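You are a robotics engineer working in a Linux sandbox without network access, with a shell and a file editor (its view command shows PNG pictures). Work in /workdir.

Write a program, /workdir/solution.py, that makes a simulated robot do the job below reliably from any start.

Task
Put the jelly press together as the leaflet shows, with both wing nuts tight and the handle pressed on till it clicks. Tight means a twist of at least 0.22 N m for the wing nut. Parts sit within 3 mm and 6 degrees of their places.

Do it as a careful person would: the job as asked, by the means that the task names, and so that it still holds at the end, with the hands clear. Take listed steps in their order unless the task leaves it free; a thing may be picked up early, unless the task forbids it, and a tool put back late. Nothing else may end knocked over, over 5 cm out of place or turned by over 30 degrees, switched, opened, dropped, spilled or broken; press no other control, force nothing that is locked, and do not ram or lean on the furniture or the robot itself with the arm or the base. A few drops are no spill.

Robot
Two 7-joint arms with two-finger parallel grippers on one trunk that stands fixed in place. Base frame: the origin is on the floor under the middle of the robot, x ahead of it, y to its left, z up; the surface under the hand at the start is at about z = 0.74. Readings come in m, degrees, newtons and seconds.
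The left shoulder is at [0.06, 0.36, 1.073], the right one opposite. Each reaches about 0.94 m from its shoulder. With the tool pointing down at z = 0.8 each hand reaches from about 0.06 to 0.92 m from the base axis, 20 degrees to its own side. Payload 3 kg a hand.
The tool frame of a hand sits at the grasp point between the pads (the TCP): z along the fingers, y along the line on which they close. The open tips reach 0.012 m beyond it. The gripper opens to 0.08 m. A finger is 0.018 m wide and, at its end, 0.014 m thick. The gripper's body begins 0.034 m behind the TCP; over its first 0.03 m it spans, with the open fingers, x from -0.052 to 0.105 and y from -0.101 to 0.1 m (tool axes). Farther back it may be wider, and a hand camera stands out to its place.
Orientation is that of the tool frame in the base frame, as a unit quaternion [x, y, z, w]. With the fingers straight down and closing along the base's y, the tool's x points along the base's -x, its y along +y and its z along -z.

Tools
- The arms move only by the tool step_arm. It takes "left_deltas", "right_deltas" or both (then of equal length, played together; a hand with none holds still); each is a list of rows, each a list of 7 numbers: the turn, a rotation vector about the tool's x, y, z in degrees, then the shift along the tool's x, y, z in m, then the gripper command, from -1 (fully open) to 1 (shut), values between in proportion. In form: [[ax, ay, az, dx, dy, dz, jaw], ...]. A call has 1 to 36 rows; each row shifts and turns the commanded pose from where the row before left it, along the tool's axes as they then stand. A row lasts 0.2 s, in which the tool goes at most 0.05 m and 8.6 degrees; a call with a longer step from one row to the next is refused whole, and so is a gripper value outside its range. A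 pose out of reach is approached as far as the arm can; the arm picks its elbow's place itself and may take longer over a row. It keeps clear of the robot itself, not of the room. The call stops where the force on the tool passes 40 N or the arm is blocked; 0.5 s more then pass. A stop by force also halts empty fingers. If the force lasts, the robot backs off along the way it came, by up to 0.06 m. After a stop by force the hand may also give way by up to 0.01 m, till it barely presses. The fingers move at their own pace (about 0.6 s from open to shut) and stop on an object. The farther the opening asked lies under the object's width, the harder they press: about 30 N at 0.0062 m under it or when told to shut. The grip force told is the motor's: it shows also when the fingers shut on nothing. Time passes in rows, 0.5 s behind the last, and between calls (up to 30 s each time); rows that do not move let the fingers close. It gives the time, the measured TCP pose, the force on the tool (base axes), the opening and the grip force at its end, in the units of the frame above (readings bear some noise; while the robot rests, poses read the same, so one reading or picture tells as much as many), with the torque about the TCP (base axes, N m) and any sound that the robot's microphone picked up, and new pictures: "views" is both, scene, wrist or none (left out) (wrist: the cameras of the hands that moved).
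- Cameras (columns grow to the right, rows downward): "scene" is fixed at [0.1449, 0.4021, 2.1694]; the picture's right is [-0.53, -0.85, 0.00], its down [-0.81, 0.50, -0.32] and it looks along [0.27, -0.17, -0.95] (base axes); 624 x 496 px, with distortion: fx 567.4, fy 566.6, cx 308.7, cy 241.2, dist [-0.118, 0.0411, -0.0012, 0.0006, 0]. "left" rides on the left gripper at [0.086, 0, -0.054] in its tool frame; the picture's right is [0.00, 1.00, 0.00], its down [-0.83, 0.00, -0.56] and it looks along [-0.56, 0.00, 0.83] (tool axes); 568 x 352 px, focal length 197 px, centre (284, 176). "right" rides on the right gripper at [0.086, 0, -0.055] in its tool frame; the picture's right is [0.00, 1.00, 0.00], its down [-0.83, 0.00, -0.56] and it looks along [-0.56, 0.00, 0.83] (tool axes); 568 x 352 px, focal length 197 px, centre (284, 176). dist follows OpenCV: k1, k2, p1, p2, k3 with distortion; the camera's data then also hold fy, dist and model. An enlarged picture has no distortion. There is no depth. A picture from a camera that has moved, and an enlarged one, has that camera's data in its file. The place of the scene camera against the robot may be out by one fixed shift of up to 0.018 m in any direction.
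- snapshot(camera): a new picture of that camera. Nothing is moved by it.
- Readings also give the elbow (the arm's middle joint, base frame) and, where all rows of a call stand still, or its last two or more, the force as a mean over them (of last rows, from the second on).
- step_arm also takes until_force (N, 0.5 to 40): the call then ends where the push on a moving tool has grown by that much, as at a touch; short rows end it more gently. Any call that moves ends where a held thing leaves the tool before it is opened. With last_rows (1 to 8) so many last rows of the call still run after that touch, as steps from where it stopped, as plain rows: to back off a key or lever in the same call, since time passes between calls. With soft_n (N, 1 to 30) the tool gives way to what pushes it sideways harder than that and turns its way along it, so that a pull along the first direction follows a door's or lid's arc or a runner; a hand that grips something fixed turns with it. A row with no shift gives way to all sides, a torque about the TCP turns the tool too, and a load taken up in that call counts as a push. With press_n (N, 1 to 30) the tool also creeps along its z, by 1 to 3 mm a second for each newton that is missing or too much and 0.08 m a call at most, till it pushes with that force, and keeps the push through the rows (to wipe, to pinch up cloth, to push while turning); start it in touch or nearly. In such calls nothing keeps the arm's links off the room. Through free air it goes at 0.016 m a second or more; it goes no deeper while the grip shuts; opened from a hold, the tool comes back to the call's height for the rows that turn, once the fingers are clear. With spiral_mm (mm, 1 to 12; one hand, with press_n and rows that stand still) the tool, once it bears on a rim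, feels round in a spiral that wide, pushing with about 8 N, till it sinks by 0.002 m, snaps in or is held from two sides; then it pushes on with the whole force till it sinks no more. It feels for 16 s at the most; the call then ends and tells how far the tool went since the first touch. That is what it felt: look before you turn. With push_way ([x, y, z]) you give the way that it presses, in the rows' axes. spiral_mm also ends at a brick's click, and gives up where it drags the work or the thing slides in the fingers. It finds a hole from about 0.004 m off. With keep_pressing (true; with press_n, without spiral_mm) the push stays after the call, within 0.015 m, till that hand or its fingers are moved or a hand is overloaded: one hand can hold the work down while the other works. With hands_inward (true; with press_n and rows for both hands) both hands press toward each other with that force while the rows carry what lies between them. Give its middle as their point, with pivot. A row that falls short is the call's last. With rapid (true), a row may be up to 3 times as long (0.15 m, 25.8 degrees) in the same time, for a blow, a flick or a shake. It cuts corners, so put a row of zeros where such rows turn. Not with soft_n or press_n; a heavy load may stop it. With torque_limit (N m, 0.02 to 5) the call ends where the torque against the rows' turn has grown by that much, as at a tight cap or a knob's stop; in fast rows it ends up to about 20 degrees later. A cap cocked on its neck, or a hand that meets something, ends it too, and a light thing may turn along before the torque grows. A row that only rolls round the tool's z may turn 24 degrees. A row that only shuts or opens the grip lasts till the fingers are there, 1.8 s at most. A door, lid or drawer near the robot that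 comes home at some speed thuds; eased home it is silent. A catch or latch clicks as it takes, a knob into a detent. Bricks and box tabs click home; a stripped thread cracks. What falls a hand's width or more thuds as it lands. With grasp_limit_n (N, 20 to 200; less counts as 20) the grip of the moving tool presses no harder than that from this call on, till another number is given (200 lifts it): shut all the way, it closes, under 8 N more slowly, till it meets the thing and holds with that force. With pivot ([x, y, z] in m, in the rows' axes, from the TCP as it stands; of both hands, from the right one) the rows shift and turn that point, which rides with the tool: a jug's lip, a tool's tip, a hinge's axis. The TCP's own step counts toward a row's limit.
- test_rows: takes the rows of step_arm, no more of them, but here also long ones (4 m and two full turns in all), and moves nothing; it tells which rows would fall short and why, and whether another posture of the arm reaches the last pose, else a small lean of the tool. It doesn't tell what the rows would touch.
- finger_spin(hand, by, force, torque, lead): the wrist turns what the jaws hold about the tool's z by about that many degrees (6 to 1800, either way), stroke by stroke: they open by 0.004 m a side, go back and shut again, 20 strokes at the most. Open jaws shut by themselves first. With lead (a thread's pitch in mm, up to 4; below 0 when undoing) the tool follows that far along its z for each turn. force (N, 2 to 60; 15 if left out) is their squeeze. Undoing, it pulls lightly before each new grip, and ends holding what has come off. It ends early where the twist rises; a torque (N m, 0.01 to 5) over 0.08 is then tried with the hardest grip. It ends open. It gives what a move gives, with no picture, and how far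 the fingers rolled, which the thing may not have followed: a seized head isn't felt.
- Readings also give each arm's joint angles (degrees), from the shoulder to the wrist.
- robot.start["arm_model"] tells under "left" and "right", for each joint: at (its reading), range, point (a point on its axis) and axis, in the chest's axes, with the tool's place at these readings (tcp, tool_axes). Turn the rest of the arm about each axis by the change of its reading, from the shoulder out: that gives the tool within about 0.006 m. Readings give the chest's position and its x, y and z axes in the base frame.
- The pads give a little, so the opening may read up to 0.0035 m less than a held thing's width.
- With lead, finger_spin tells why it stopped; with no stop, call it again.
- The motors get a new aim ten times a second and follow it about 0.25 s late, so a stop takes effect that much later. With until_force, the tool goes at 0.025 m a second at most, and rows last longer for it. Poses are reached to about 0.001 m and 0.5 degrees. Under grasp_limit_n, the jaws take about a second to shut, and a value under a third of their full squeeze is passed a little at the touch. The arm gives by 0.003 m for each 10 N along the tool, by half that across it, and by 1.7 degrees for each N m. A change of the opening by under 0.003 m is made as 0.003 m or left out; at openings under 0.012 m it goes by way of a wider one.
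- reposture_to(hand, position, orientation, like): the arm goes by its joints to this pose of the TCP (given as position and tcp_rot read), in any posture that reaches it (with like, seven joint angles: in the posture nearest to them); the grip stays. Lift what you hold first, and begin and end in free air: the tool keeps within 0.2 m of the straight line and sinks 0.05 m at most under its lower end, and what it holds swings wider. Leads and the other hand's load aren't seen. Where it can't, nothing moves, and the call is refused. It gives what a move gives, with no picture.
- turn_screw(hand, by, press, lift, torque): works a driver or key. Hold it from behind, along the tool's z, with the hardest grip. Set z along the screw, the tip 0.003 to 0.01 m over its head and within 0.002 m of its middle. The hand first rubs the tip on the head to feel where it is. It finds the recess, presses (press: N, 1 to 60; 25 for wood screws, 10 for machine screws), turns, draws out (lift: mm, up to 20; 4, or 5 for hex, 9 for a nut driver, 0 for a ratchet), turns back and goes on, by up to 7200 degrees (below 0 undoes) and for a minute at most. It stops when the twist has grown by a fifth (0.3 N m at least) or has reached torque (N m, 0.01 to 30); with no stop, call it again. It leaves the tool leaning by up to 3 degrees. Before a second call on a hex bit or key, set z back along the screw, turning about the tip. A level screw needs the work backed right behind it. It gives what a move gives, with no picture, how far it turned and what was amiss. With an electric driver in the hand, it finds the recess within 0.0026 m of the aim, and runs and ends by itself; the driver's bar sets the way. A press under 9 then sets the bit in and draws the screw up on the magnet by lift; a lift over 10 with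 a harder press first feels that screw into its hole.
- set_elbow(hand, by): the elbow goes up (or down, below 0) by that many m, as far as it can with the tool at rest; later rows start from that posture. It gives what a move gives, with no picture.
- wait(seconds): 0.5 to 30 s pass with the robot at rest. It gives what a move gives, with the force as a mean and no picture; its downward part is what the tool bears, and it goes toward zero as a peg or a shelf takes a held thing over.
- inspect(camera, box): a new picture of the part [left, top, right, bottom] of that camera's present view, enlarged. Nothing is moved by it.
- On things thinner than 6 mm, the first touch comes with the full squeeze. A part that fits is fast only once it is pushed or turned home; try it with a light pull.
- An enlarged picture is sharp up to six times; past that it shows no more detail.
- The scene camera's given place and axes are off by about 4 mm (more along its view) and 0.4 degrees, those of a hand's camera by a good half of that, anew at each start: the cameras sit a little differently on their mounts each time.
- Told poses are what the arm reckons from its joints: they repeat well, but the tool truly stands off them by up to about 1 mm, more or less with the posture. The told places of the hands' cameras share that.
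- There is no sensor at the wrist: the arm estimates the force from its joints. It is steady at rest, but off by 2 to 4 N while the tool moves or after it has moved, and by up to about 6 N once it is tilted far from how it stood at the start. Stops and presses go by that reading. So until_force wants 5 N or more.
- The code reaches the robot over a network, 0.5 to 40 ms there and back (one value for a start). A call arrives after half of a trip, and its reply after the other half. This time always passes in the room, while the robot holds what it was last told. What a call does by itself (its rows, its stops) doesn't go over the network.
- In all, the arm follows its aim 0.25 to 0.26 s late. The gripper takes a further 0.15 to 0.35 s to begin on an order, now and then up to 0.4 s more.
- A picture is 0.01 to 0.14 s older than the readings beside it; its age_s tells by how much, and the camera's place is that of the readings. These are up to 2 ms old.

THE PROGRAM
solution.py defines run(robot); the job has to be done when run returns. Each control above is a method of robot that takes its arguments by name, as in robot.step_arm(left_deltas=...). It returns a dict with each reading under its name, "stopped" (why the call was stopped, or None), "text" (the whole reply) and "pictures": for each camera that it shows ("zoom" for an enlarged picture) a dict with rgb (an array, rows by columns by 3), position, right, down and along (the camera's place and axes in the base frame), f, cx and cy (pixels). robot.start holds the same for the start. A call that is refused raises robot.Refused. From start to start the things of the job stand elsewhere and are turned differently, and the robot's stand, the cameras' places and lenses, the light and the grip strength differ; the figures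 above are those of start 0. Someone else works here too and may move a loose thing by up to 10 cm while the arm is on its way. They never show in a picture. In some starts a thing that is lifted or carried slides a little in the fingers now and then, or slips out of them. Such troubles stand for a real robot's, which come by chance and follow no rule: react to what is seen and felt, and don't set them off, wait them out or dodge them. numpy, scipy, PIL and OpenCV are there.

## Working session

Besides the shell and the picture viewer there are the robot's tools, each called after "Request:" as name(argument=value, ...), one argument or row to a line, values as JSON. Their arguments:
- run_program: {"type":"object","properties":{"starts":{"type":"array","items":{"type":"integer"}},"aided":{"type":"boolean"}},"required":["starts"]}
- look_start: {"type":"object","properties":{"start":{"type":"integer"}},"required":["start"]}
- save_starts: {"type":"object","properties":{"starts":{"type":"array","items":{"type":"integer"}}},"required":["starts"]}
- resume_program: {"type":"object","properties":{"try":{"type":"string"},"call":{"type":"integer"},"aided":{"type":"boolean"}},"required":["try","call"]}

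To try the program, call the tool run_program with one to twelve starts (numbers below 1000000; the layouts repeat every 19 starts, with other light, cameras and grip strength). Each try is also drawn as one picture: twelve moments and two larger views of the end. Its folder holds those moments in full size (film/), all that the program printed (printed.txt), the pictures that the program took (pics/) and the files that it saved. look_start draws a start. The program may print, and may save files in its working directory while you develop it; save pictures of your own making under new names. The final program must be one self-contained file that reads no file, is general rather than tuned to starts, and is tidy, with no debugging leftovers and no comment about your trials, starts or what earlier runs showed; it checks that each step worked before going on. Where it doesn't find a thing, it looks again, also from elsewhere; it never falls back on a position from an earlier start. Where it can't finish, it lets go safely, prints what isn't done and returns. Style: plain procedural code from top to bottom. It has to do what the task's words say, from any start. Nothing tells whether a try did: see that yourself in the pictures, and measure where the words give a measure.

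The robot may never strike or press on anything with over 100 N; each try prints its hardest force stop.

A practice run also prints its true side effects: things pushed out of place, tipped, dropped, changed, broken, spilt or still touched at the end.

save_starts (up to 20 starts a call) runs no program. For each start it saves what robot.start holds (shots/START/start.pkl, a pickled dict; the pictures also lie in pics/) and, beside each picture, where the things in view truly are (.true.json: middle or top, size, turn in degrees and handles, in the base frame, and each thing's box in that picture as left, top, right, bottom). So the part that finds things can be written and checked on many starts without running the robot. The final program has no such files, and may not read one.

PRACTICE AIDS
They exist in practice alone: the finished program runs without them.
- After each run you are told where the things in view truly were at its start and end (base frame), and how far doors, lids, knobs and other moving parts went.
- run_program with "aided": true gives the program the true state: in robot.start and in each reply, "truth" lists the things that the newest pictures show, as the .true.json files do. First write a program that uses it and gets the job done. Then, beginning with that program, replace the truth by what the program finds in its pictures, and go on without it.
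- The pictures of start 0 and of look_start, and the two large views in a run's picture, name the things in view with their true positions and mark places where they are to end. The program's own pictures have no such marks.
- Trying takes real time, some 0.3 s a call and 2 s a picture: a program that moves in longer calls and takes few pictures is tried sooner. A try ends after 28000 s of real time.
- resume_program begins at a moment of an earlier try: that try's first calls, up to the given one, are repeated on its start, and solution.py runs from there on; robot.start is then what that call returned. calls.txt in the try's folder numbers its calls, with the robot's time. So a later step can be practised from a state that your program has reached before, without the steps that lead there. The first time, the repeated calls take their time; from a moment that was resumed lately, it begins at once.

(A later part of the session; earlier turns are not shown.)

View /workdir/tmp/s.png

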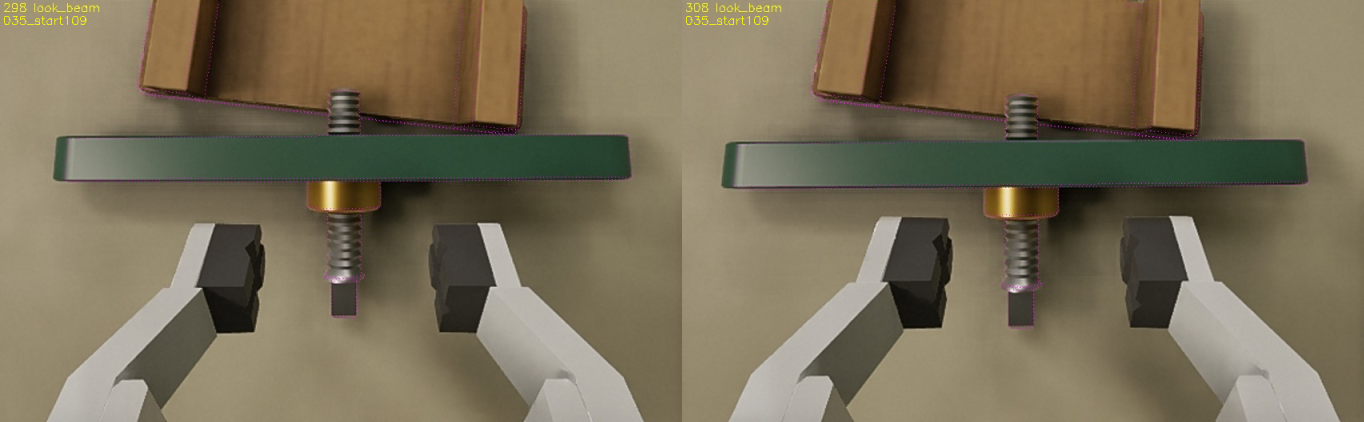

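```bash
cd /workdir; ls; wc -l parts/*.py; cat parts/a_head.py
```

```text
build.py
dev
parts
pics
runs
shots
solution.py
start0
tmp
  145 parts/a_head.py
  109 parts/b_shapes.py
   65 parts/c_arm.py
  137 parts/d_see.py
  170 parts/e_find.py
  112 parts/f_kinds.py
  101 parts/g_room.py
  118 parts/h_move.py
  163 parts/i_look.py
  168 parts/j_plan.py
  313 parts/k_work.py
  126 parts/l_steps.py
 1727 total
"""Puts the jelly press together: cup, pan, staves, hoop, ram, beam, wing nuts, handle."""
import copy
import itertools
import math
from types import SimpleNamespace

import cv2
import numpy as np
from scipy.spatial import ConvexHull
from scipy.spatial.transform import Rotation

MM = 0.001
TABLE = 0.74


# ---------------------------------------------------------------- poses (4 x 4 matrices)

def shift(x=0.0, y=0.0, z=0.0):
    pose = np.eye(4)
    pose[:3, 3] = x, y, z
    return pose


def turn(x=0.0, y=0.0, z=0.0):
    """A turn by a rotation vector in degrees."""
    pose = np.eye(4)
    pose[:3, :3] = cv2.Rodrigues(np.radians([x, y, z]))[0]
    return pose


def frame(position, axes):
    """The pose at a position whose axes are nearest to the columns given."""
    left, _, right = np.linalg.svd(axes)
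    pose = shift(*position)
    pose[:3, :3] = left @ right
    return pose


def inverse(pose):
    result = np.eye(4)
    result[:3, :3] = pose[:3, :3].T
    result[:3, 3] = -pose[:3, :3].T @ pose[:3, 3]
    return result


def apply(pose, points):
    return np.asarray(points) @ pose[:3, :3].T + pose[:3, 3]


def carried(poses, points):
    """Where some points of a frame are at many poses of it."""
    return points @ poses[:, :3, :3].transpose(0, 2, 1) + poses[:, None, :3, 3]


def to_pose(twist):
    """The pose of six numbers: shift in m, rotation vector in degrees."""
    return shift(*twist[:3]) @ turn(*twist[3:])


def to_twist(pose):
    return np.r_[pose[:3, 3], np.degrees(Rotation.from_matrix(pose[:3, :3]).as_rotvec())]


def apart(first, second):
    """Distance (m) and angle (degrees) between two poses."""
    twist = to_twist(inverse(first) @ second)
    return np.linalg.norm(twist[:3]), np.linalg.norm(twist[3:])


def heading(vector):
    return math.degrees(math.atan2(vector[1], vector[0]))


def tilt(pose):
    """How far the z axis of a pose leans from straight up, in degrees."""
    return math.degrees(math.acos(np.clip(pose[2, 2], -1, 1)))


# ---------------------------------------------------------------- shapes (sizes in mm)

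def loft(rings, colour, pose=np.eye(4), hollow=False):
    """A solid through rings of equally many corners. A hollow one joins its last ring to its first."""
    rings = np.array(rings, float)
    count, corners = rings.shape[:2]
    index = np.arange(count * corners).reshape(count, corners)
    lower = index if hollow else index[:-1]
    upper = np.roll(index, -1, 0)[:len(lower)]
    lower_next, upper_next = np.roll(lower, -1, 1), np.roll(upper, -1, 1)
    faces = [np.stack(face, -1).reshape(-1, 3) for face in ((lower, lower_next, upper_next), (lower, upper_next, upper))]
    if not hollow:
        fan = np.array([[0, k, k + 1] for k in range(1, corners - 1)])
        faces += [index[0][fan[:, ::-1]], index[-1][fan]]
    return apply(pose, rings.reshape(-1, 3) * MM), np.vstack(faces), colour


def circle(radius, x=0.0, y=0.0, sides=48):
    angles = (np.arange(sides) + 0.5) * 2 * np.pi / sides
    return np.c_[x + radius * np.cos(angles), y + radius * np.sin(angles)]


def ring_at(outline, z):
    return np.c_[outline, np.full(len(outline), z)]


def lathe(profile, colour, pose=np.eye(4), sides=48, hollow=False):
    """A round solid of (radius, height) pairs."""
    return loft([ring_at(circle(radius, sides=sides), z) for radius, z in profile], colour, pose, hollow)


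def block(profile, colour, pose=np.eye(4), hollow=False):
    """A square-edged solid of (half length, half width, height) triples."""
    return loft([[(x, -y, z), (x, y, z), (-x, y, z), (-x, -y, z)] for x, y, z in profile], colour, pose, hollow)


def slab(discs, profile, colour, pose=np.eye(4)):
    """A plate round some (radius, x, y) discs, of (inset, height) pairs."""
    def outline(inset):
        return np.vstack([circle(radius - inset, x, y, 40) for radius, x, y in discs])
    corners = ConvexHull(outline(0)).vertices
    return loft([ring_at(outline(inset)[corners], z) for inset, z in profile], colour, pose)


def mesh(*solids):
    """Joins solids, and lists the edges that can show in a picture with the faces on both their sides."""
    starts = np.cumsum([0] + [len(solid[0]) for solid in solids])
    points = np.vstack([solid[0] for solid in solids])
    faces = np.vstack([solid[1] + start for solid, start in zip(solids, starts)])
    colours = np.concatenate([np.broadcast_to(solid[2], len(solid[1])) for solid in solids])
    normals = np.cross(points[faces[:, 1]] - points[faces[:, 0]], points[faces[:, 2]] - points[faces[:, 0]])
    areas = np.linalg.norm(normals, axis=1) / 2
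    normals /= 2 * areas[:, None] + 1e-18
    sides = np.sort(np.stack([faces, np.roll(faces, -1, 1)], -1).reshape(-1, 2), 1)
    order = np.lexsort(sides.T)
    edges, beside = sides[order[::2]], (order // 3).reshape(-1, 2)
    bend = np.sum(normals[beside[:, 0]] * normals[beside[:, 1]], 1)
    real = bend < 0.9999
    return SimpleNamespace(points=points, faces=faces, colours=colours, normals=normals, areas=areas,
                           edges=edges[real], beside=beside[real], sharp=bend[real] < 0.85)


def skin(shape, spacing):
    """Points scattered over the faces of a shape."""
    random, count = np.random.default_rng(0), int(shape.areas.sum() / spacing ** 2)
    faces = shape.faces[random.choice(len(shape.faces), count, p=shape.areas / shape.areas.sum())]
    return np.sum(random.dirichlet([1, 1, 1], (count, 1)).transpose(0, 2, 1) * shape.points[faces], 1)
```

```bash
cd /workdir; cat parts/b_shapes.py parts/c_arm.py
```

```text
def base_shape():
    """Origin under the platform's middle, x along the posts, the cup's seat toward -y."""
    solids = [slab([(25, 95, 0), (25, -95, 0), (38, 0, -118), (72, 0, 0)], [(0, 0), (0, 9), (1, 10)], "green"),
              lathe([(31.8, 10), (31.8, 16), (29.5, 16), (27.5, 14), (27.5, 10)], "green", shift(y=-0.118), hollow=True),
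              lathe([(40, 10), (40, 56)], "green", sides=24),
              lathe([(83, 56), (83, 62.5), (81.5, 64)], "green", sides=72)]
    for side in (-1, 1):
        post = shift(side * 0.095)
        solids += [lathe([(14, 10), (14, 20), (10, 24)], "green", post, 24),
                   lathe([(8, 24), (8, 198)], "steel", post, 24),
                   lathe([(3.9, 198), (3.9, 223), (2.9, 224)], "steel", post, 24)]
        solids += [lathe([(3, 64), (3, 72), (0.8, 75)], "steel", shift(side * x, y), 12)
                   for x, y in ((0.0171, -0.077), (0.0559, 0.0559))]
    return mesh(*solids)


def cup_shape():
    return mesh(lathe([(27, 0), (27, 42), (23.7, 42), (23.7, 3)], "cream", hollow=True), lathe([(26, 0.5), (26, 3)], "cream"),
                lathe([(27, 42), (27, 46), (23.7, 46), (23.7, 42)], "blue", hollow=True))


def pan_shape():
    """The spout points to -y."""
    solids = [lathe([(75, 0), (75, 24), (72, 24), (72, 4)], "grey", sides=72, hollow=True),
              lathe([(73, 0.5), (73, 4)], "grey", sides=24),
              lathe([(61, 4), (61, 15), (60, 16), (53, 13.7)], "grey", sides=72),
              block([(11.7, 14.5, 0), (11.7, 14.5, 4)], "grey", shift(y=-0.0875))]
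    solids += [block([(1.5, 14.5, 0), (1.5, 14.5, 22)], "grey", shift(x, -0.0875)) for x in (-0.0117, 0.0117)]
    solids += [block([(5.9, 9.9, 16), (4.3, 8.3, 14.4)], "grey", turn(z=angle) @ shift(0.047), hollow=True)
               for angle in range(0, 360, 45)]
    return mesh(*solids)


def stave_shape():
    """Origin on top of the tenon, x through the thickness."""
    return mesh(block([(3, 7, -11), (4, 8, -10), (4, 8, 0)], "wood"),
                block([(6.8, 14.5, 0), (6.8, 14.5, 64)], "wood"),
                block([(4, 14.5, 64), (4, 14.5, 81.2), (1.2, 11.7, 84)], "wood"))


def hoop_shape():
    profile = [(54.6, 0), (54.6, 16), (52.6, 16), (51.6, 15), (51.6, 1), (52.6, 0)]
    return mesh(lathe([(flat / math.cos(math.pi / 8), z) for flat, z in profile], "black", sides=8, hollow=True))


def ram_shape():
    return mesh(lathe([(39, 0), (39, 11), (38, 12)], "brown"), lathe([(12, 12), (12, 92)], "brown", sides=32),
                lathe([(12, 92), (12, 95), (11, 96)], "steel", sides=32))


def beam_shape():
    """Origin on the underside, x along the beam."""
    def outline(inset):
        angles = np.radians(np.linspace(-87.6, 87.6, 13))
        half = np.vstack([np.c_[95 + (13 - inset) * np.cos(angles), (13 - inset) * np.sin(angles)], [0, 17 - inset]])
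        return np.vstack([half, -half])
    return mesh(loft([ring_at(outline(0), 0), ring_at(outline(0), 15), ring_at(outline(1), 16)], "green"),
                *[lathe([(4.3, -0.05), (4.3, 16.05)], "green", shift(x), 24) for x in (-0.095, 0.095)],
                lathe([(14, 16), (14, 25.5), (13, 26.5)], "brass", sides=32),
                lathe([(6.35, -18), (6.35, 50.5), (7.5, 50.6), (7.5, 51.5)], "steel", sides=32),
                block([(4.5, 4.5, 51.5), (4.5, 4.5, 63.8), (3.3, 3.3, 65)], "steel"))


def nut_shape():
    """The wings lie along x."""
    wing = np.array([(6.8, 1.8), (15.1, 3.8), (20.7, 10.4), (20.8, 19.2), (17.9, 21.6), (11.9, 21.2), (6.9, 12.4)])
    return mesh(lathe([(9, 0), (9, 12.2), (8.3, 12.9), (4.35, 12.9), (4.35, 0)], "brass", sides=32, hollow=True),
                *[loft([ring_at(wing, -2.6), ring_at(wing, 2.6)], "brass", turn(z=angle) @ turn(x=90)) for angle in (0, 180)])


def handle_shape():
    """The bar lies along x."""
    return mesh(lathe([(14, 0), (14, 25), (11, 28)], "red", sides=32),
                lathe([(4.9, -58), (6.4, -56.5), (6.4, 56.5), (4.9, 58)], "red", shift(z=0.02) @ turn(y=90), 24))


def board(x, y, corner, height):
    return slab([(corner, a * (x - corner), b * (y - corner)) for a in (-1, 1) for b in (-1, 1)], [(0, 0), (0, height)], "wood")


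def rack_shape():
    return mesh(board(50.5, 118, 5.6, 18))


def rest_shape():
    return mesh(board(80, 28, 4, 4), *[block([(8, 28, 4), (8, 28, 30)], "wood", shift(x)) for x in (-0.06, 0.06)])


def leaflet_shape():
    """A tent card that faces -x, with the origin in the middle of its front edge."""
    return mesh(loft([[(142 * up, -210, 263 * up), (241 - 98 * up, -210, 263 * up), (241 - 98 * up, 210, 263 * up),
                       (142 * up, 210, 263 * up)] for up in np.linspace(0, 1, 45)], "paper"))


def hand_shape(width):
    """What of the hand its own camera sees, a little too large."""
    inner = width / 2 / MM
    finger = [[(x, inner + near, z), (x, inner + far, z), (-x, inner + far, z), (-x, inner + near, z)]
              for x, near, far, z in ((13, 9, 30, -36), (12, 8, 27, -24), (10, 4, 15, -7), (10, -0.7, 15, -6.5), (10, -0.7, 15, 12))]
    return mesh(loft(finger, "hand"), loft(finger, "hand", turn(z=180)), block([(21, 101, -100), (21, 101, -32)], "hand"))


def pad_lines():
    """The edges of the open black pads that stand out against the fingers and the room."""
    lines = np.array([[(8.5, 41.5, 10.1), (8.5, 47, 10.1)], [(8.5, 49.2, 7), (8.5, 49.2, -4.2)],
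                      [(-8.5, 42.3, -5.15), (-8.5, 46, -5.15)], [(7.5, 47.95, -5.15), (-7.5, 47.95, -5.15)]])
    return np.vstack([lines, lines * [1, -1, 1]]) * MM


# ---------------------------------------------------------------- the arms

DOWN = turn(y=180)


def make_arm(start, side):
    """The kinematic chain of one arm, in the base frame."""
    model = start["arm_model"][side]
    chest = shift(*start["chest position"])
    chest[:3, :3] = np.array(start["chest axes"]).T
    axes = np.array(model["axis"]) / np.linalg.norm(model["axis"], axis=1, keepdims=True)
    screws = np.zeros((7, 4, 4))
    screws[:, :3, :3] = np.cross(np.eye(3), axes[:, None])
    screws[:, :3, 3] = np.cross(model["point"], axes)
    limits = np.array(model["range"]) + [8, -8]
    limits[6] += [-5, 5]
    limits[0, 1] = 63  # the elbow short of the trunk
    limits[3, 0] = 40  # short of the stretched elbow
    limits[5, 0] = 8  # short of the stretched wrist
    sign = 1 if side == "left" else -1
    return SimpleNamespace(side=side, sign=sign, chest=chest, axes=axes, screws=screws, limits=limits,
                           points=np.array(model["point"]), zero=np.array(model["at"]),
                           tool=frame(model["tcp"], np.array(model["tool_axes"]).T), shoulder=apply(chest, model["point"][0]),
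                           park=shift(0.33, 0.62 * sign, 1.15) @ turn(z=45 * sign) @ DOWN,
                           lens=None, mount=np.eye(4), calibrated=False, white=None, pivot=np.zeros(3),
                           aim=None, jaw=-1.0, load=None, grasp=None, grip=None, origin=None)


def chain(arm, angles):
    """Tool poses, joint places and joint axes for rows of joint angles."""
    link = np.tile(arm.chest, (len(angles), 1, 1))
    points, axes = [], []
    for k, screw in enumerate(arm.screws):
        points.append(link[:, :3, :3] @ arm.points[k] + link[:, :3, 3])
        axes.append(link[:, :3, :3] @ arm.axes[k])
        change = np.radians(angles[:, k] - arm.zero[k])[:, None, None]
        link = link @ (np.eye(4) + np.sin(change) * screw + (1 - np.cos(change)) * (screw @ screw))
    return link @ arm.tool, np.stack(points, 1), np.stack(axes, 1)


def solve(arm, goals, seeds=None):
    """Joint angles with the elbow up that come nearest to some tool poses, and which of them get there."""
    if seeds is None:
        out = goals[:, :3, 3] - 0.2 * goals[:, :3, 2] - arm.shoulder
        swing = np.degrees(np.arctan2(out[:, 1], out[:, 0]))
        yaw = np.degrees(np.arctan2(-goals[:, 0, 1] - goals[:, 1, 0], goals[:, 1, 1] - goals[:, 0, 0]))
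        seeds = np.tile([0.0, 15, 0, 110, 0, 65, 0], (len(goals), 1))
        seeds[:, 0] = -arm.sign * swing
        seeds[:, 6] = (arm.sign * (yaw - swing) + 225) % 360 - 225
    angles = np.array(seeds, float)
    for step in range(30):
        tools, points, axes = chain(arm, angles)
        spin = Rotation.from_matrix(goals[:, :3, :3] @ tools[:, :3, :3].transpose(0, 2, 1)).as_rotvec()
        error = np.c_[goals[:, :3, 3] - tools[:, :3, 3], 0.3 * spin][..., None]
        rates = np.concatenate([np.cross(axes, tools[:, None, :3, 3] - points), 0.3 * axes], 2)
        pull = np.zeros((len(goals), 7, 1))
        pull[:, 2, 0] = -np.radians(angles[:, 2]) * 0.5 * (step < 12)
        back = rates.transpose(0, 2, 1)
        change = pull + rates @ np.linalg.solve(back @ rates + 0.001 * np.eye(6), error - back @ pull)
        change = np.degrees(change[..., 0])
        change /= np.maximum(1, np.abs(change).max(1, keepdims=True) / 20)
        angles = np.clip(angles + change, *arm.limits.T)
    return angles, (np.linalg.norm(error[..., 0], axis=1) < 0.001) & (np.abs(angles[:, 2]) < 50)
```

```bash
cd /workdir; cat parts/d_see.py parts/e_find.py
```

```text
# ---------------------------------------------------------------- fitting shapes to pictures

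def make_view(picture, mount, tool, width):
    camera = frame(picture["position"], np.c_[picture["right"], picture["down"], picture["along"]]) @ mount
    hand = hand_shape(width)
    return SimpleNamespace(rgb=picture["rgb"], smooth=cv2.GaussianBlur(picture["rgb"].astype(np.float32), (0, 0), 0.8),
                           camera=camera, eye=camera[:3, 3], focus=picture["f"], size=np.array(picture["rgb"].shape[1::-1]),
                           centre=np.array([picture["cx"], picture["cy"]]) - 0.5, hand=apply(tool, hand.points)[hand.faces])


def project(view, points):
    """Pixels of points, and their depths."""
    seen = (points - view.eye) @ view.camera[:3, :3]
    return seen[..., :2] / np.maximum(seen[..., 2:], 0.005) * view.focus + view.centre, seen[..., 2]


def in_picture(view, pixels, border=3):
    return ((pixels > border) & (pixels < view.size - 1 - border)).all(-1)


def triangles(things):
    return np.vstack([apply(thing.pose, thing.shape.points)[thing.shape.faces] for thing in things] + [np.zeros((0, 3, 3))])


def hidden(view, points, cover):
    """Which points lie behind some of the triangles."""
    if not len(points):
        return np.zeros(0, bool)
    pixels, corners = project(view, points)[0], project(view, cover)[0]
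    cover = cover[((corners.max(1) > pixels.min(0)) & (corners.min(1) < pixels.max(0))).all(1)] - view.eye
    weights = np.linalg.inv(cover[np.linalg.det(cover) < -1e-13]).astype(np.float32)
    rays = points - view.eye
    rays = (rays * (1 - 0.0004 / np.linalg.norm(rays, axis=1, keepdims=True))).astype(np.float32)
    a, b, c = (rays @ weights[:, :, k].T for k in range(3))
    return ((a > 0) & (b > 0) & (c > 0) & (a + b + c > 1)).any(1)


def points_along(view, lines, spacing):
    """Points on lines, some pixels apart in the picture, and the lines' normals there."""
    ends, depths = project(view, lines)
    good = (depths > 0.02).all(1)
    lines, ends = lines[good], ends[good]
    steps = ends[:, 1] - ends[:, 0]
    lengths = np.linalg.norm(steps, axis=1)
    marks = np.r_[0, np.cumsum(lengths)]
    places = np.arange(spacing / 2, marks[-1], spacing)
    k = np.searchsorted(marks, places) - 1
    points = lines[k, 0] + (lines[k, 1] - lines[k, 0]) * ((places - marks[k]) / lengths[k])[:, None]
    good = in_picture(view, project(view, points)[0])
    return points[good], (steps[k, ::-1] * [1, -1] / lengths[k, None])[good]


def edge_points(view, shape, pose, cover, spacing=4):
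    """Points on the outline and the creases of a shape that nothing hides."""
    corners = apply(pose, shape.points)
    facing = np.sum((apply(inverse(pose), view.eye) - shape.points[shape.faces[:, 0]]) * shape.normals, 1) > 0
    one, other = facing[shape.beside].T
    points, normals = points_along(view, corners[shape.edges[(one != other) | (one & shape.sharp)]], spacing)
    free = ~hidden(view, points, np.vstack([corners[shape.faces[facing]], view.hand, cover]))
    return points[free], normals[free]


def edges_across(view, pixels, normals, reach):
    """Offsets and strengths of the picture's edges along the normals."""
    offsets = np.arange(-reach - 1, reach + 1.01, 0.5)
    line = pixels[:, None] + offsets[:, None] * normals[:, None]
    profile = np.mean([cv2.remap(view.smooth, (line + aside * normals[:, None, ::-1] * [-1, 1]).astype(np.float32), None,
                                 cv2.INTER_LINEAR, borderMode=cv2.BORDER_REPLICATE) for aside in (-1.5, 0, 1.5)], 0)
    slope = np.linalg.norm(profile[:, 2:] - profile[:, :-2], axis=2)
    before, here, after = slope[:, :-2], slope[:, 1:-1], slope[:, 2:]
    peak = (here > before) & (here >= after)
    offsets = offsets[2:-2] + 0.25 * (before - after) / np.minimum(before - 2 * here + after, -1e-6)
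    return np.where(peak, offsets, 0), np.where(peak, np.clip((here - 2) / 15, 0, 1), 0)


def align(views, outline, pose, spread, blurs):
    """Moves a pose till the points that outline(view, pose) gives lie on edges of the pictures.

    spread: six columns of shifts and turns in the base axes by which it may be out.
    blurs: the reach in pixels, round by round. Gives the pose and the share of the points that found an edge."""
    first, moved, support = pose, np.zeros(6), 0.0
    for blur in blurs:
        rates, offsets, strengths = [], [], []
        for view in views:
            points, normals = outline(view, pose)
            if len(points) < 8:
                continue
            pixels, depths = project(view, points)
            slant = -np.sum(normals * (pixels - view.centre), 1)
            gradient = np.c_[normals * view.focus, slant] / depths[:, None] @ view.camera[:3, :3].T
            rates.append(np.c_[gradient, np.radians(np.cross(points - pose[:3, 3], gradient))] @ spread)
            found = edges_across(view, pixels, normals, max(3, 3 * blur))
            offsets.append(found[0])
            strengths.append(found[1])
        if not rates:
            return first, 0.0
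        rates, offsets, strengths, step = np.vstack(rates), np.vstack(offsets), np.vstack(strengths), np.zeros(6)
        for _ in range(8):
            votes = strengths * np.exp(-0.5 * ((offsets - (rates @ step)[:, None]) / blur) ** 2)
            total = votes.sum(1)
            weighted = rates.T * total / (total + 0.15) / (6 * blur ** 2)
            step = np.linalg.solve(weighted @ rates + np.eye(6), weighted @ ((votes * offsets).sum(1) / (total + 1e-9)) - moved)
        moved += step
        support = np.mean(total > 0.15)
        twist = spread @ moved
        pose = shift(*(first[:3, 3] + twist[:3])) @ turn(*twist[3:]) @ frame((0, 0, 0), first[:3, :3])
    return pose, support


def fit(views, shape, pose, cover, spread, error, pivot=None):
    """Fits a shape whose outline may be out by about error (m). The spread is in the axes of the pivot, if there is one."""
    pivot = shift(*pose[:3, 3]) if pivot is None else pivot
    rigid = inverse(pivot) @ pose
    scale = max(view.focus / np.linalg.norm(pose[:3, 3] - view.eye) for view in views)
    blurs = np.geomspace(np.clip(error * scale, 2, 24), 1, 7)
    pivot, support = align(views, lambda view, at: edge_points(view, shape, at @ rigid, cover), pivot,
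                           np.kron(np.eye(2), pivot[:3, :3]) * spread, [*blurs, 1])
    return pivot @ rigid, support


def camera_mount(view, tool):
    """How a hand's camera sits off its told place, from where it sees the open pads."""
    lines = apply(tool, pad_lines())
    points, normals = points_along(view, lines, 3)
    middles = apply(tool, np.sign(apply(inverse(tool), points)[:, 1:2]) * [0, 0.044, 0] + [0.002, 0, -0.001])
    outward = 3 * normals * np.sign(np.sum((project(view, points)[0] - project(view, middles)[0]) * normals, 1))[:, None]
    offsets = np.mgrid[-7:7.1:0.5, -7:7.1:0.5, -6:6.1:1.5].reshape(3, -1).T * MM
    pixels = project(view, points + (offsets @ view.camera[:3, :3].T)[:, None])[0]
    shade = np.log(view.smooth.mean(2) + 10)
    outside, inside = (cv2.remap(shade, np.float32(pixels + way * outward), None, cv2.INTER_LINEAR) for way in (1, -1))
    rough = view.camera @ shift(*offsets[np.argmax((outside - inside).mean(1))])
    seen = apply(inverse(view.camera), lines)
    pose, support = align([view], lambda _, at: points_along(view, apply(at, seen), 2), rough,
                          np.diag([0.002] * 3 + [0.02] * 3), [2, 1.5, 1, 1])
    return inverse(pose) @ view.camera, support


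# ---------------------------------------------------------------- finding things by their colours

# Logarithms against the table top's colour (red over green, blue over green, brightness): in shade, in light, scatter.
COLOURS = {"table": ((0.02, -0.07, -0.65), (-0.02, 0.03, 0.25), 0.03),
           "green": ((-0.30, -0.06, -1.20), (-0.50, -0.04, -0.55), 0.10),
           "grey": ((-0.05, 0.09, -1.00), (-0.04, 0.14, 0.15), 0.04),
           "paper": ((-0.04, 0.08, -0.05), (-0.04, 0.13, 0.40), 0.035),
           "blue": ((-0.40, 0.60, -0.70), (-0.09, 0.26, -0.40), 0.07),
           "wood": ((0.26, -0.38, -0.90), (0.11, -0.17, 0.10), 0.05),
           "black": ((0.02, -0.04, -1.90), (0.01, -0.04, -0.90), 0.07),
           "brown": ((0.30, -0.21, -1.30), (0.25, -0.14, -0.40), 0.05),
           "brass": ((0.24, -0.85, -1.20), (0.10, -0.42, -0.30), 0.08),
           "red": ((0.85, 0.01, -0.80), (0.40, 0.00, -0.45), 0.08)}


def on_level(view, pixels, height):
    """Where the rays through some pixels meet a level plane."""
    rays = np.c_[(np.reshape(pixels, (-1, 2)) - view.centre) / view.focus, np.ones(np.size(pixels) // 2)] @ view.camera[:3, :3].T
    return view.eye + rays * (height - view.eye[2]) / np.minimum(rays[:, 2:], -0.05)


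def table_colour(view):
    """The commonest colour of what lies ahead of the robot at the table's height."""
    grid = np.mgrid[0.45:0.8:0.01, -0.5:0.5:0.01].reshape(2, -1).T
    pixels = project(view, np.c_[grid, np.full(len(grid), TABLE)])[0]
    columns, rows = pixels[in_picture(view, pixels)].astype(int).T
    return np.median(view.smooth[rows, columns], 0)


def colour_odds(view, white):
    """For each colour, how likely each pixel shows it."""
    logs = np.log((view.rgb + np.float32(20)) / (white + 20))
    tones = np.dstack([logs[..., 0] - logs[..., 1], logs[..., 2] - logs[..., 1], logs.mean(2) / 4])
    odds = {}
    for name, (shade, light, scatter) in COLOURS.items():
        shade, light = np.float32([shade, light]) * np.float32([1, 1, 0.25])
        share = np.clip((tones - shade) @ (light - shade) / np.sum((light - shade) ** 2), 0, 1)
        odds[name] = np.exp(-0.5 * np.sum((tones - shade - share[..., None] * (light - shade)) ** 2, 2) / scatter ** 2)
    total = sum(odds.values()) + 0.02
    odds["grey"] = odds["grey"] + odds["paper"]  # grey metal glares white
    return {name: odd / total for name, odd in odds.items()}


def table_outline(view):
    """Corners of the stretch of table top that a picture shows."""
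    mask = cv2.morphologyEx(np.uint8(view.odds["table"] + view.odds["paper"] > 0.7), cv2.MORPH_OPEN, np.ones((7, 7)))
    patches = cv2.findContours(mask, cv2.RETR_EXTERNAL, cv2.CHAIN_APPROX_NONE)[0]
    corners = on_level(view, max(patches, key=cv2.contourArea), TABLE)[:, :2]
    near = corners[corners[:, 0] < 0.9]
    return np.vstack([near, near * [0, 1] + [1.1, 0]])


def paint(view, cover, values=None):
    """A picture of triangles with their values, the near ones on top."""
    canvas = np.zeros(view.size[::-1], np.uint8)
    pixels, depths = project(view, cover)
    shown = np.nonzero((np.linalg.det(cover - view.eye) < 0) & (depths > 0.005).all(1))[0]
    corners = np.round(pixels * 16).astype(np.int32)
    for k in shown[np.argsort(-depths[shown].mean(1))]:
        cv2.fillConvexPoly(canvas, corners[k], 1 if values is None else int(values[k]), cv2.LINE_8, 4)
    return canvas


def patch_and_border(view, shape, pose, colour):
    """The pixels that a shape's colour should fill, and a band round them."""
    patch = paint(view, apply(pose, shape.points)[shape.faces], shape.colours == colour)
    return patch > 0, cv2.dilate(patch, np.ones((9, 9))) > patch


def likeness(view, shape, pose, colour, cover):
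    """How much more of its colour the picture has on a shape than beside it, and the share of it that is in sight."""
    patch, border = patch_and_border(view, shape, pose, colour)
    if not patch.any():
        return 0.0, 0.0
    sight = in_picture(view, project(view, apply(pose, shape.points))[0]).mean()
    nearer = np.linalg.norm(cover.mean(1) - view.eye, axis=1) < np.linalg.norm(pose[:3, 3] - view.eye)
    free = paint(view, np.vstack([cover[nearer], view.hand])) == 0
    odds = view.odds[colour]
    inside, beside = (odds[mask & free].sum() / ((mask & free).sum() + 1) for mask in (patch, border))
    return inside - beside, sight * (patch & free).sum() / patch.sum()


def slide(view, odds, shape, colour, pose, reach):
    """Slides a shape over the table by up to reach pixels to where it matches its colour best. Gives score and pose."""
    patch, border = patch_and_border(view, shape, pose, colour)
    if not patch.any():
        return 0.0, pose
    left, top, width, height = cv2.boundingRect(border.astype(np.uint8))
    kernel = np.float32(patch / patch.sum() - border / (border.sum() + 1))[top:top + height, left:left + width]
    window = np.pad(odds, reach, constant_values=0.3)[top:top + height + 2 * reach, left:left + width + 2 * reach]
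    _, score, _, best = cv2.minMaxLoc(cv2.matchTemplate(window, kernel, cv2.TM_CCORR))
    middle = np.array([left + width / 2, top + height / 2])
    before, after = on_level(view, [middle, middle + best - reach], apply(pose, shape.points)[:, 2].mean())
    return score, shift(*(after - before)) @ pose


def best_of(found, count):
    return sorted(found, key=lambda guess: -guess[0])[:count]


def guesses(view, odds, shape, colour, rest, yaws):
    """Scores and poses of the ways in which a shape could lie on the table at some rest to give the patches of its colour."""
    mask = cv2.morphologyEx((odds > 0.4).astype(np.uint8), cv2.MORPH_CLOSE, np.ones((5, 5)))
    _, _, stats, centres = cv2.connectedComponentsWithStats(mask)
    keyed = shape.colours == colour
    middle = np.average(shape.points[shape.faces[keyed]].mean(1), 0, shape.areas[keyed])
    found = []
    for blob in 1 + np.argsort(-stats[1:, cv2.CC_STAT_AREA])[:4]:
        poses = [turn(z=yaw) @ rest for yaw in yaws]
        poses = [shift(*(on_level(view, centres[blob], TABLE + apply(pose, middle)[2])[0] - apply(pose, middle))) @ pose
                 for pose in poses]
        if 0 < patch_and_border(view, shape, poses[0], colour)[0].sum() < 6 * stats[blob, cv2.CC_STAT_AREA]:
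            reach = int(np.clip(stats[blob, 2:4].max() / 2, 6, 60))
            found += [slide(view, odds, shape, colour, pose, reach) for pose in poses]
    for _ in range(2):
        found = [slide(view, odds, shape, colour, pose, 15) for _, pose in best_of(found, 6)]
    return best_of(found, 3)


def leaflet_guesses(views):
    """The poses at which the leaflet's front would have the most paper inside its rim and the least outside."""
    grid = np.mgrid[0.6:1.1:0.012, -0.6:0.7:0.015, -32:33:4].reshape(3, -1).T
    poses = np.tile(np.eye(4), (len(grid), 1, 1))
    poses[:, :3, :3] = Rotation.from_euler("z", grid[:, 2], degrees=True).as_matrix()
    poses[:, :3, 3] = ring_at(grid[:, :2], TABLE)
    scores = np.zeros(len(grid))
    for inset in (0.008, -0.008):
        rim = [(y, inset) for y in np.linspace(-0.19, 0.19, 12)]
        rim += [(side * (0.21 - inset), up) for side in (-1, 1) for up in np.linspace(0.02, 0.2, 6)]
        points = carried(poses, np.array([(0.475 * up, y, 0.88 * max(up, 0)) for y, up in rim]))
        for view in views:
            columns, rows = np.clip(project(view, points)[0].round().astype(int), 0, view.size - 1).T
            scores += np.sign(inset) * cv2.blur(view.odds["paper"], (3, 3))[rows, columns].mean(0)
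    return list(poses[np.argsort(-scores)[:4]])


def judge(views, shape, kind, pose, cover):
    """Fits a thing that rests near a pose. Its score adds up how well its edges (support) and its colour match the pictures."""
    for error in (0.006, 0.002):
        pose, support = fit(views, shape, pose, cover, [0.02, 0.02, *kind.play, 10], error)
    scores, sights = np.array([likeness(view, shape, pose, kind.colour, cover) for view in views]).T
    return SimpleNamespace(pose=pose, support=support, score=support + scores @ sights / (sights.sum() + 0.05))


def best_match(views, shape, kind, poses, cover):
    """The best fit near some poses, or near the poses that look much like that one."""
    best = max((judge(views, shape, kind, pose, cover) for pose in poses), key=lambda match: match.score,
               default=SimpleNamespace(pose=None, support=0.0, score=0.0))
    others = [judge(views, shape, kind, best.pose @ other, cover) for other in kind.lookalikes if poses]
    return max([best] + others, key=lambda match: match.score)


def unexplained(view, colour, cover, outline):
    """The odds of a colour on the table, apart from the things that are known."""
    room = np.zeros(view.size[::-1], np.uint8)
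    corners, depths = project(view, ring_at(outline, TABLE))
    cv2.fillConvexPoly(room, cv2.convexHull(corners.astype(np.int32)), 1)
    known = cv2.dilate(paint(view, np.vstack([cover, view.hand])), np.ones((5, 5)))
    return np.float32(np.where(known, 0.3, view.odds[colour] * (room if (depths > 0.05).all() else 1)))


def search(views, shape, kind, cover, outline, hunches=()):
    """The best fit to the pictures, on the table apart from the other things or near a hunch."""
    poses, odds = [*hunches], [unexplained(view, kind.colour, cover, outline) for view in views]
    for rest, yaws in kind.rests:
        found = [guess for view, odd in zip(views, odds) for guess in guesses(view, odd, shape, kind.colour, rest, yaws)]
        poses += [pose for _, pose in best_of(found, 2 + 4 // len(kind.rests))]
    return best_match(views, shape, kind, poses, cover)
```

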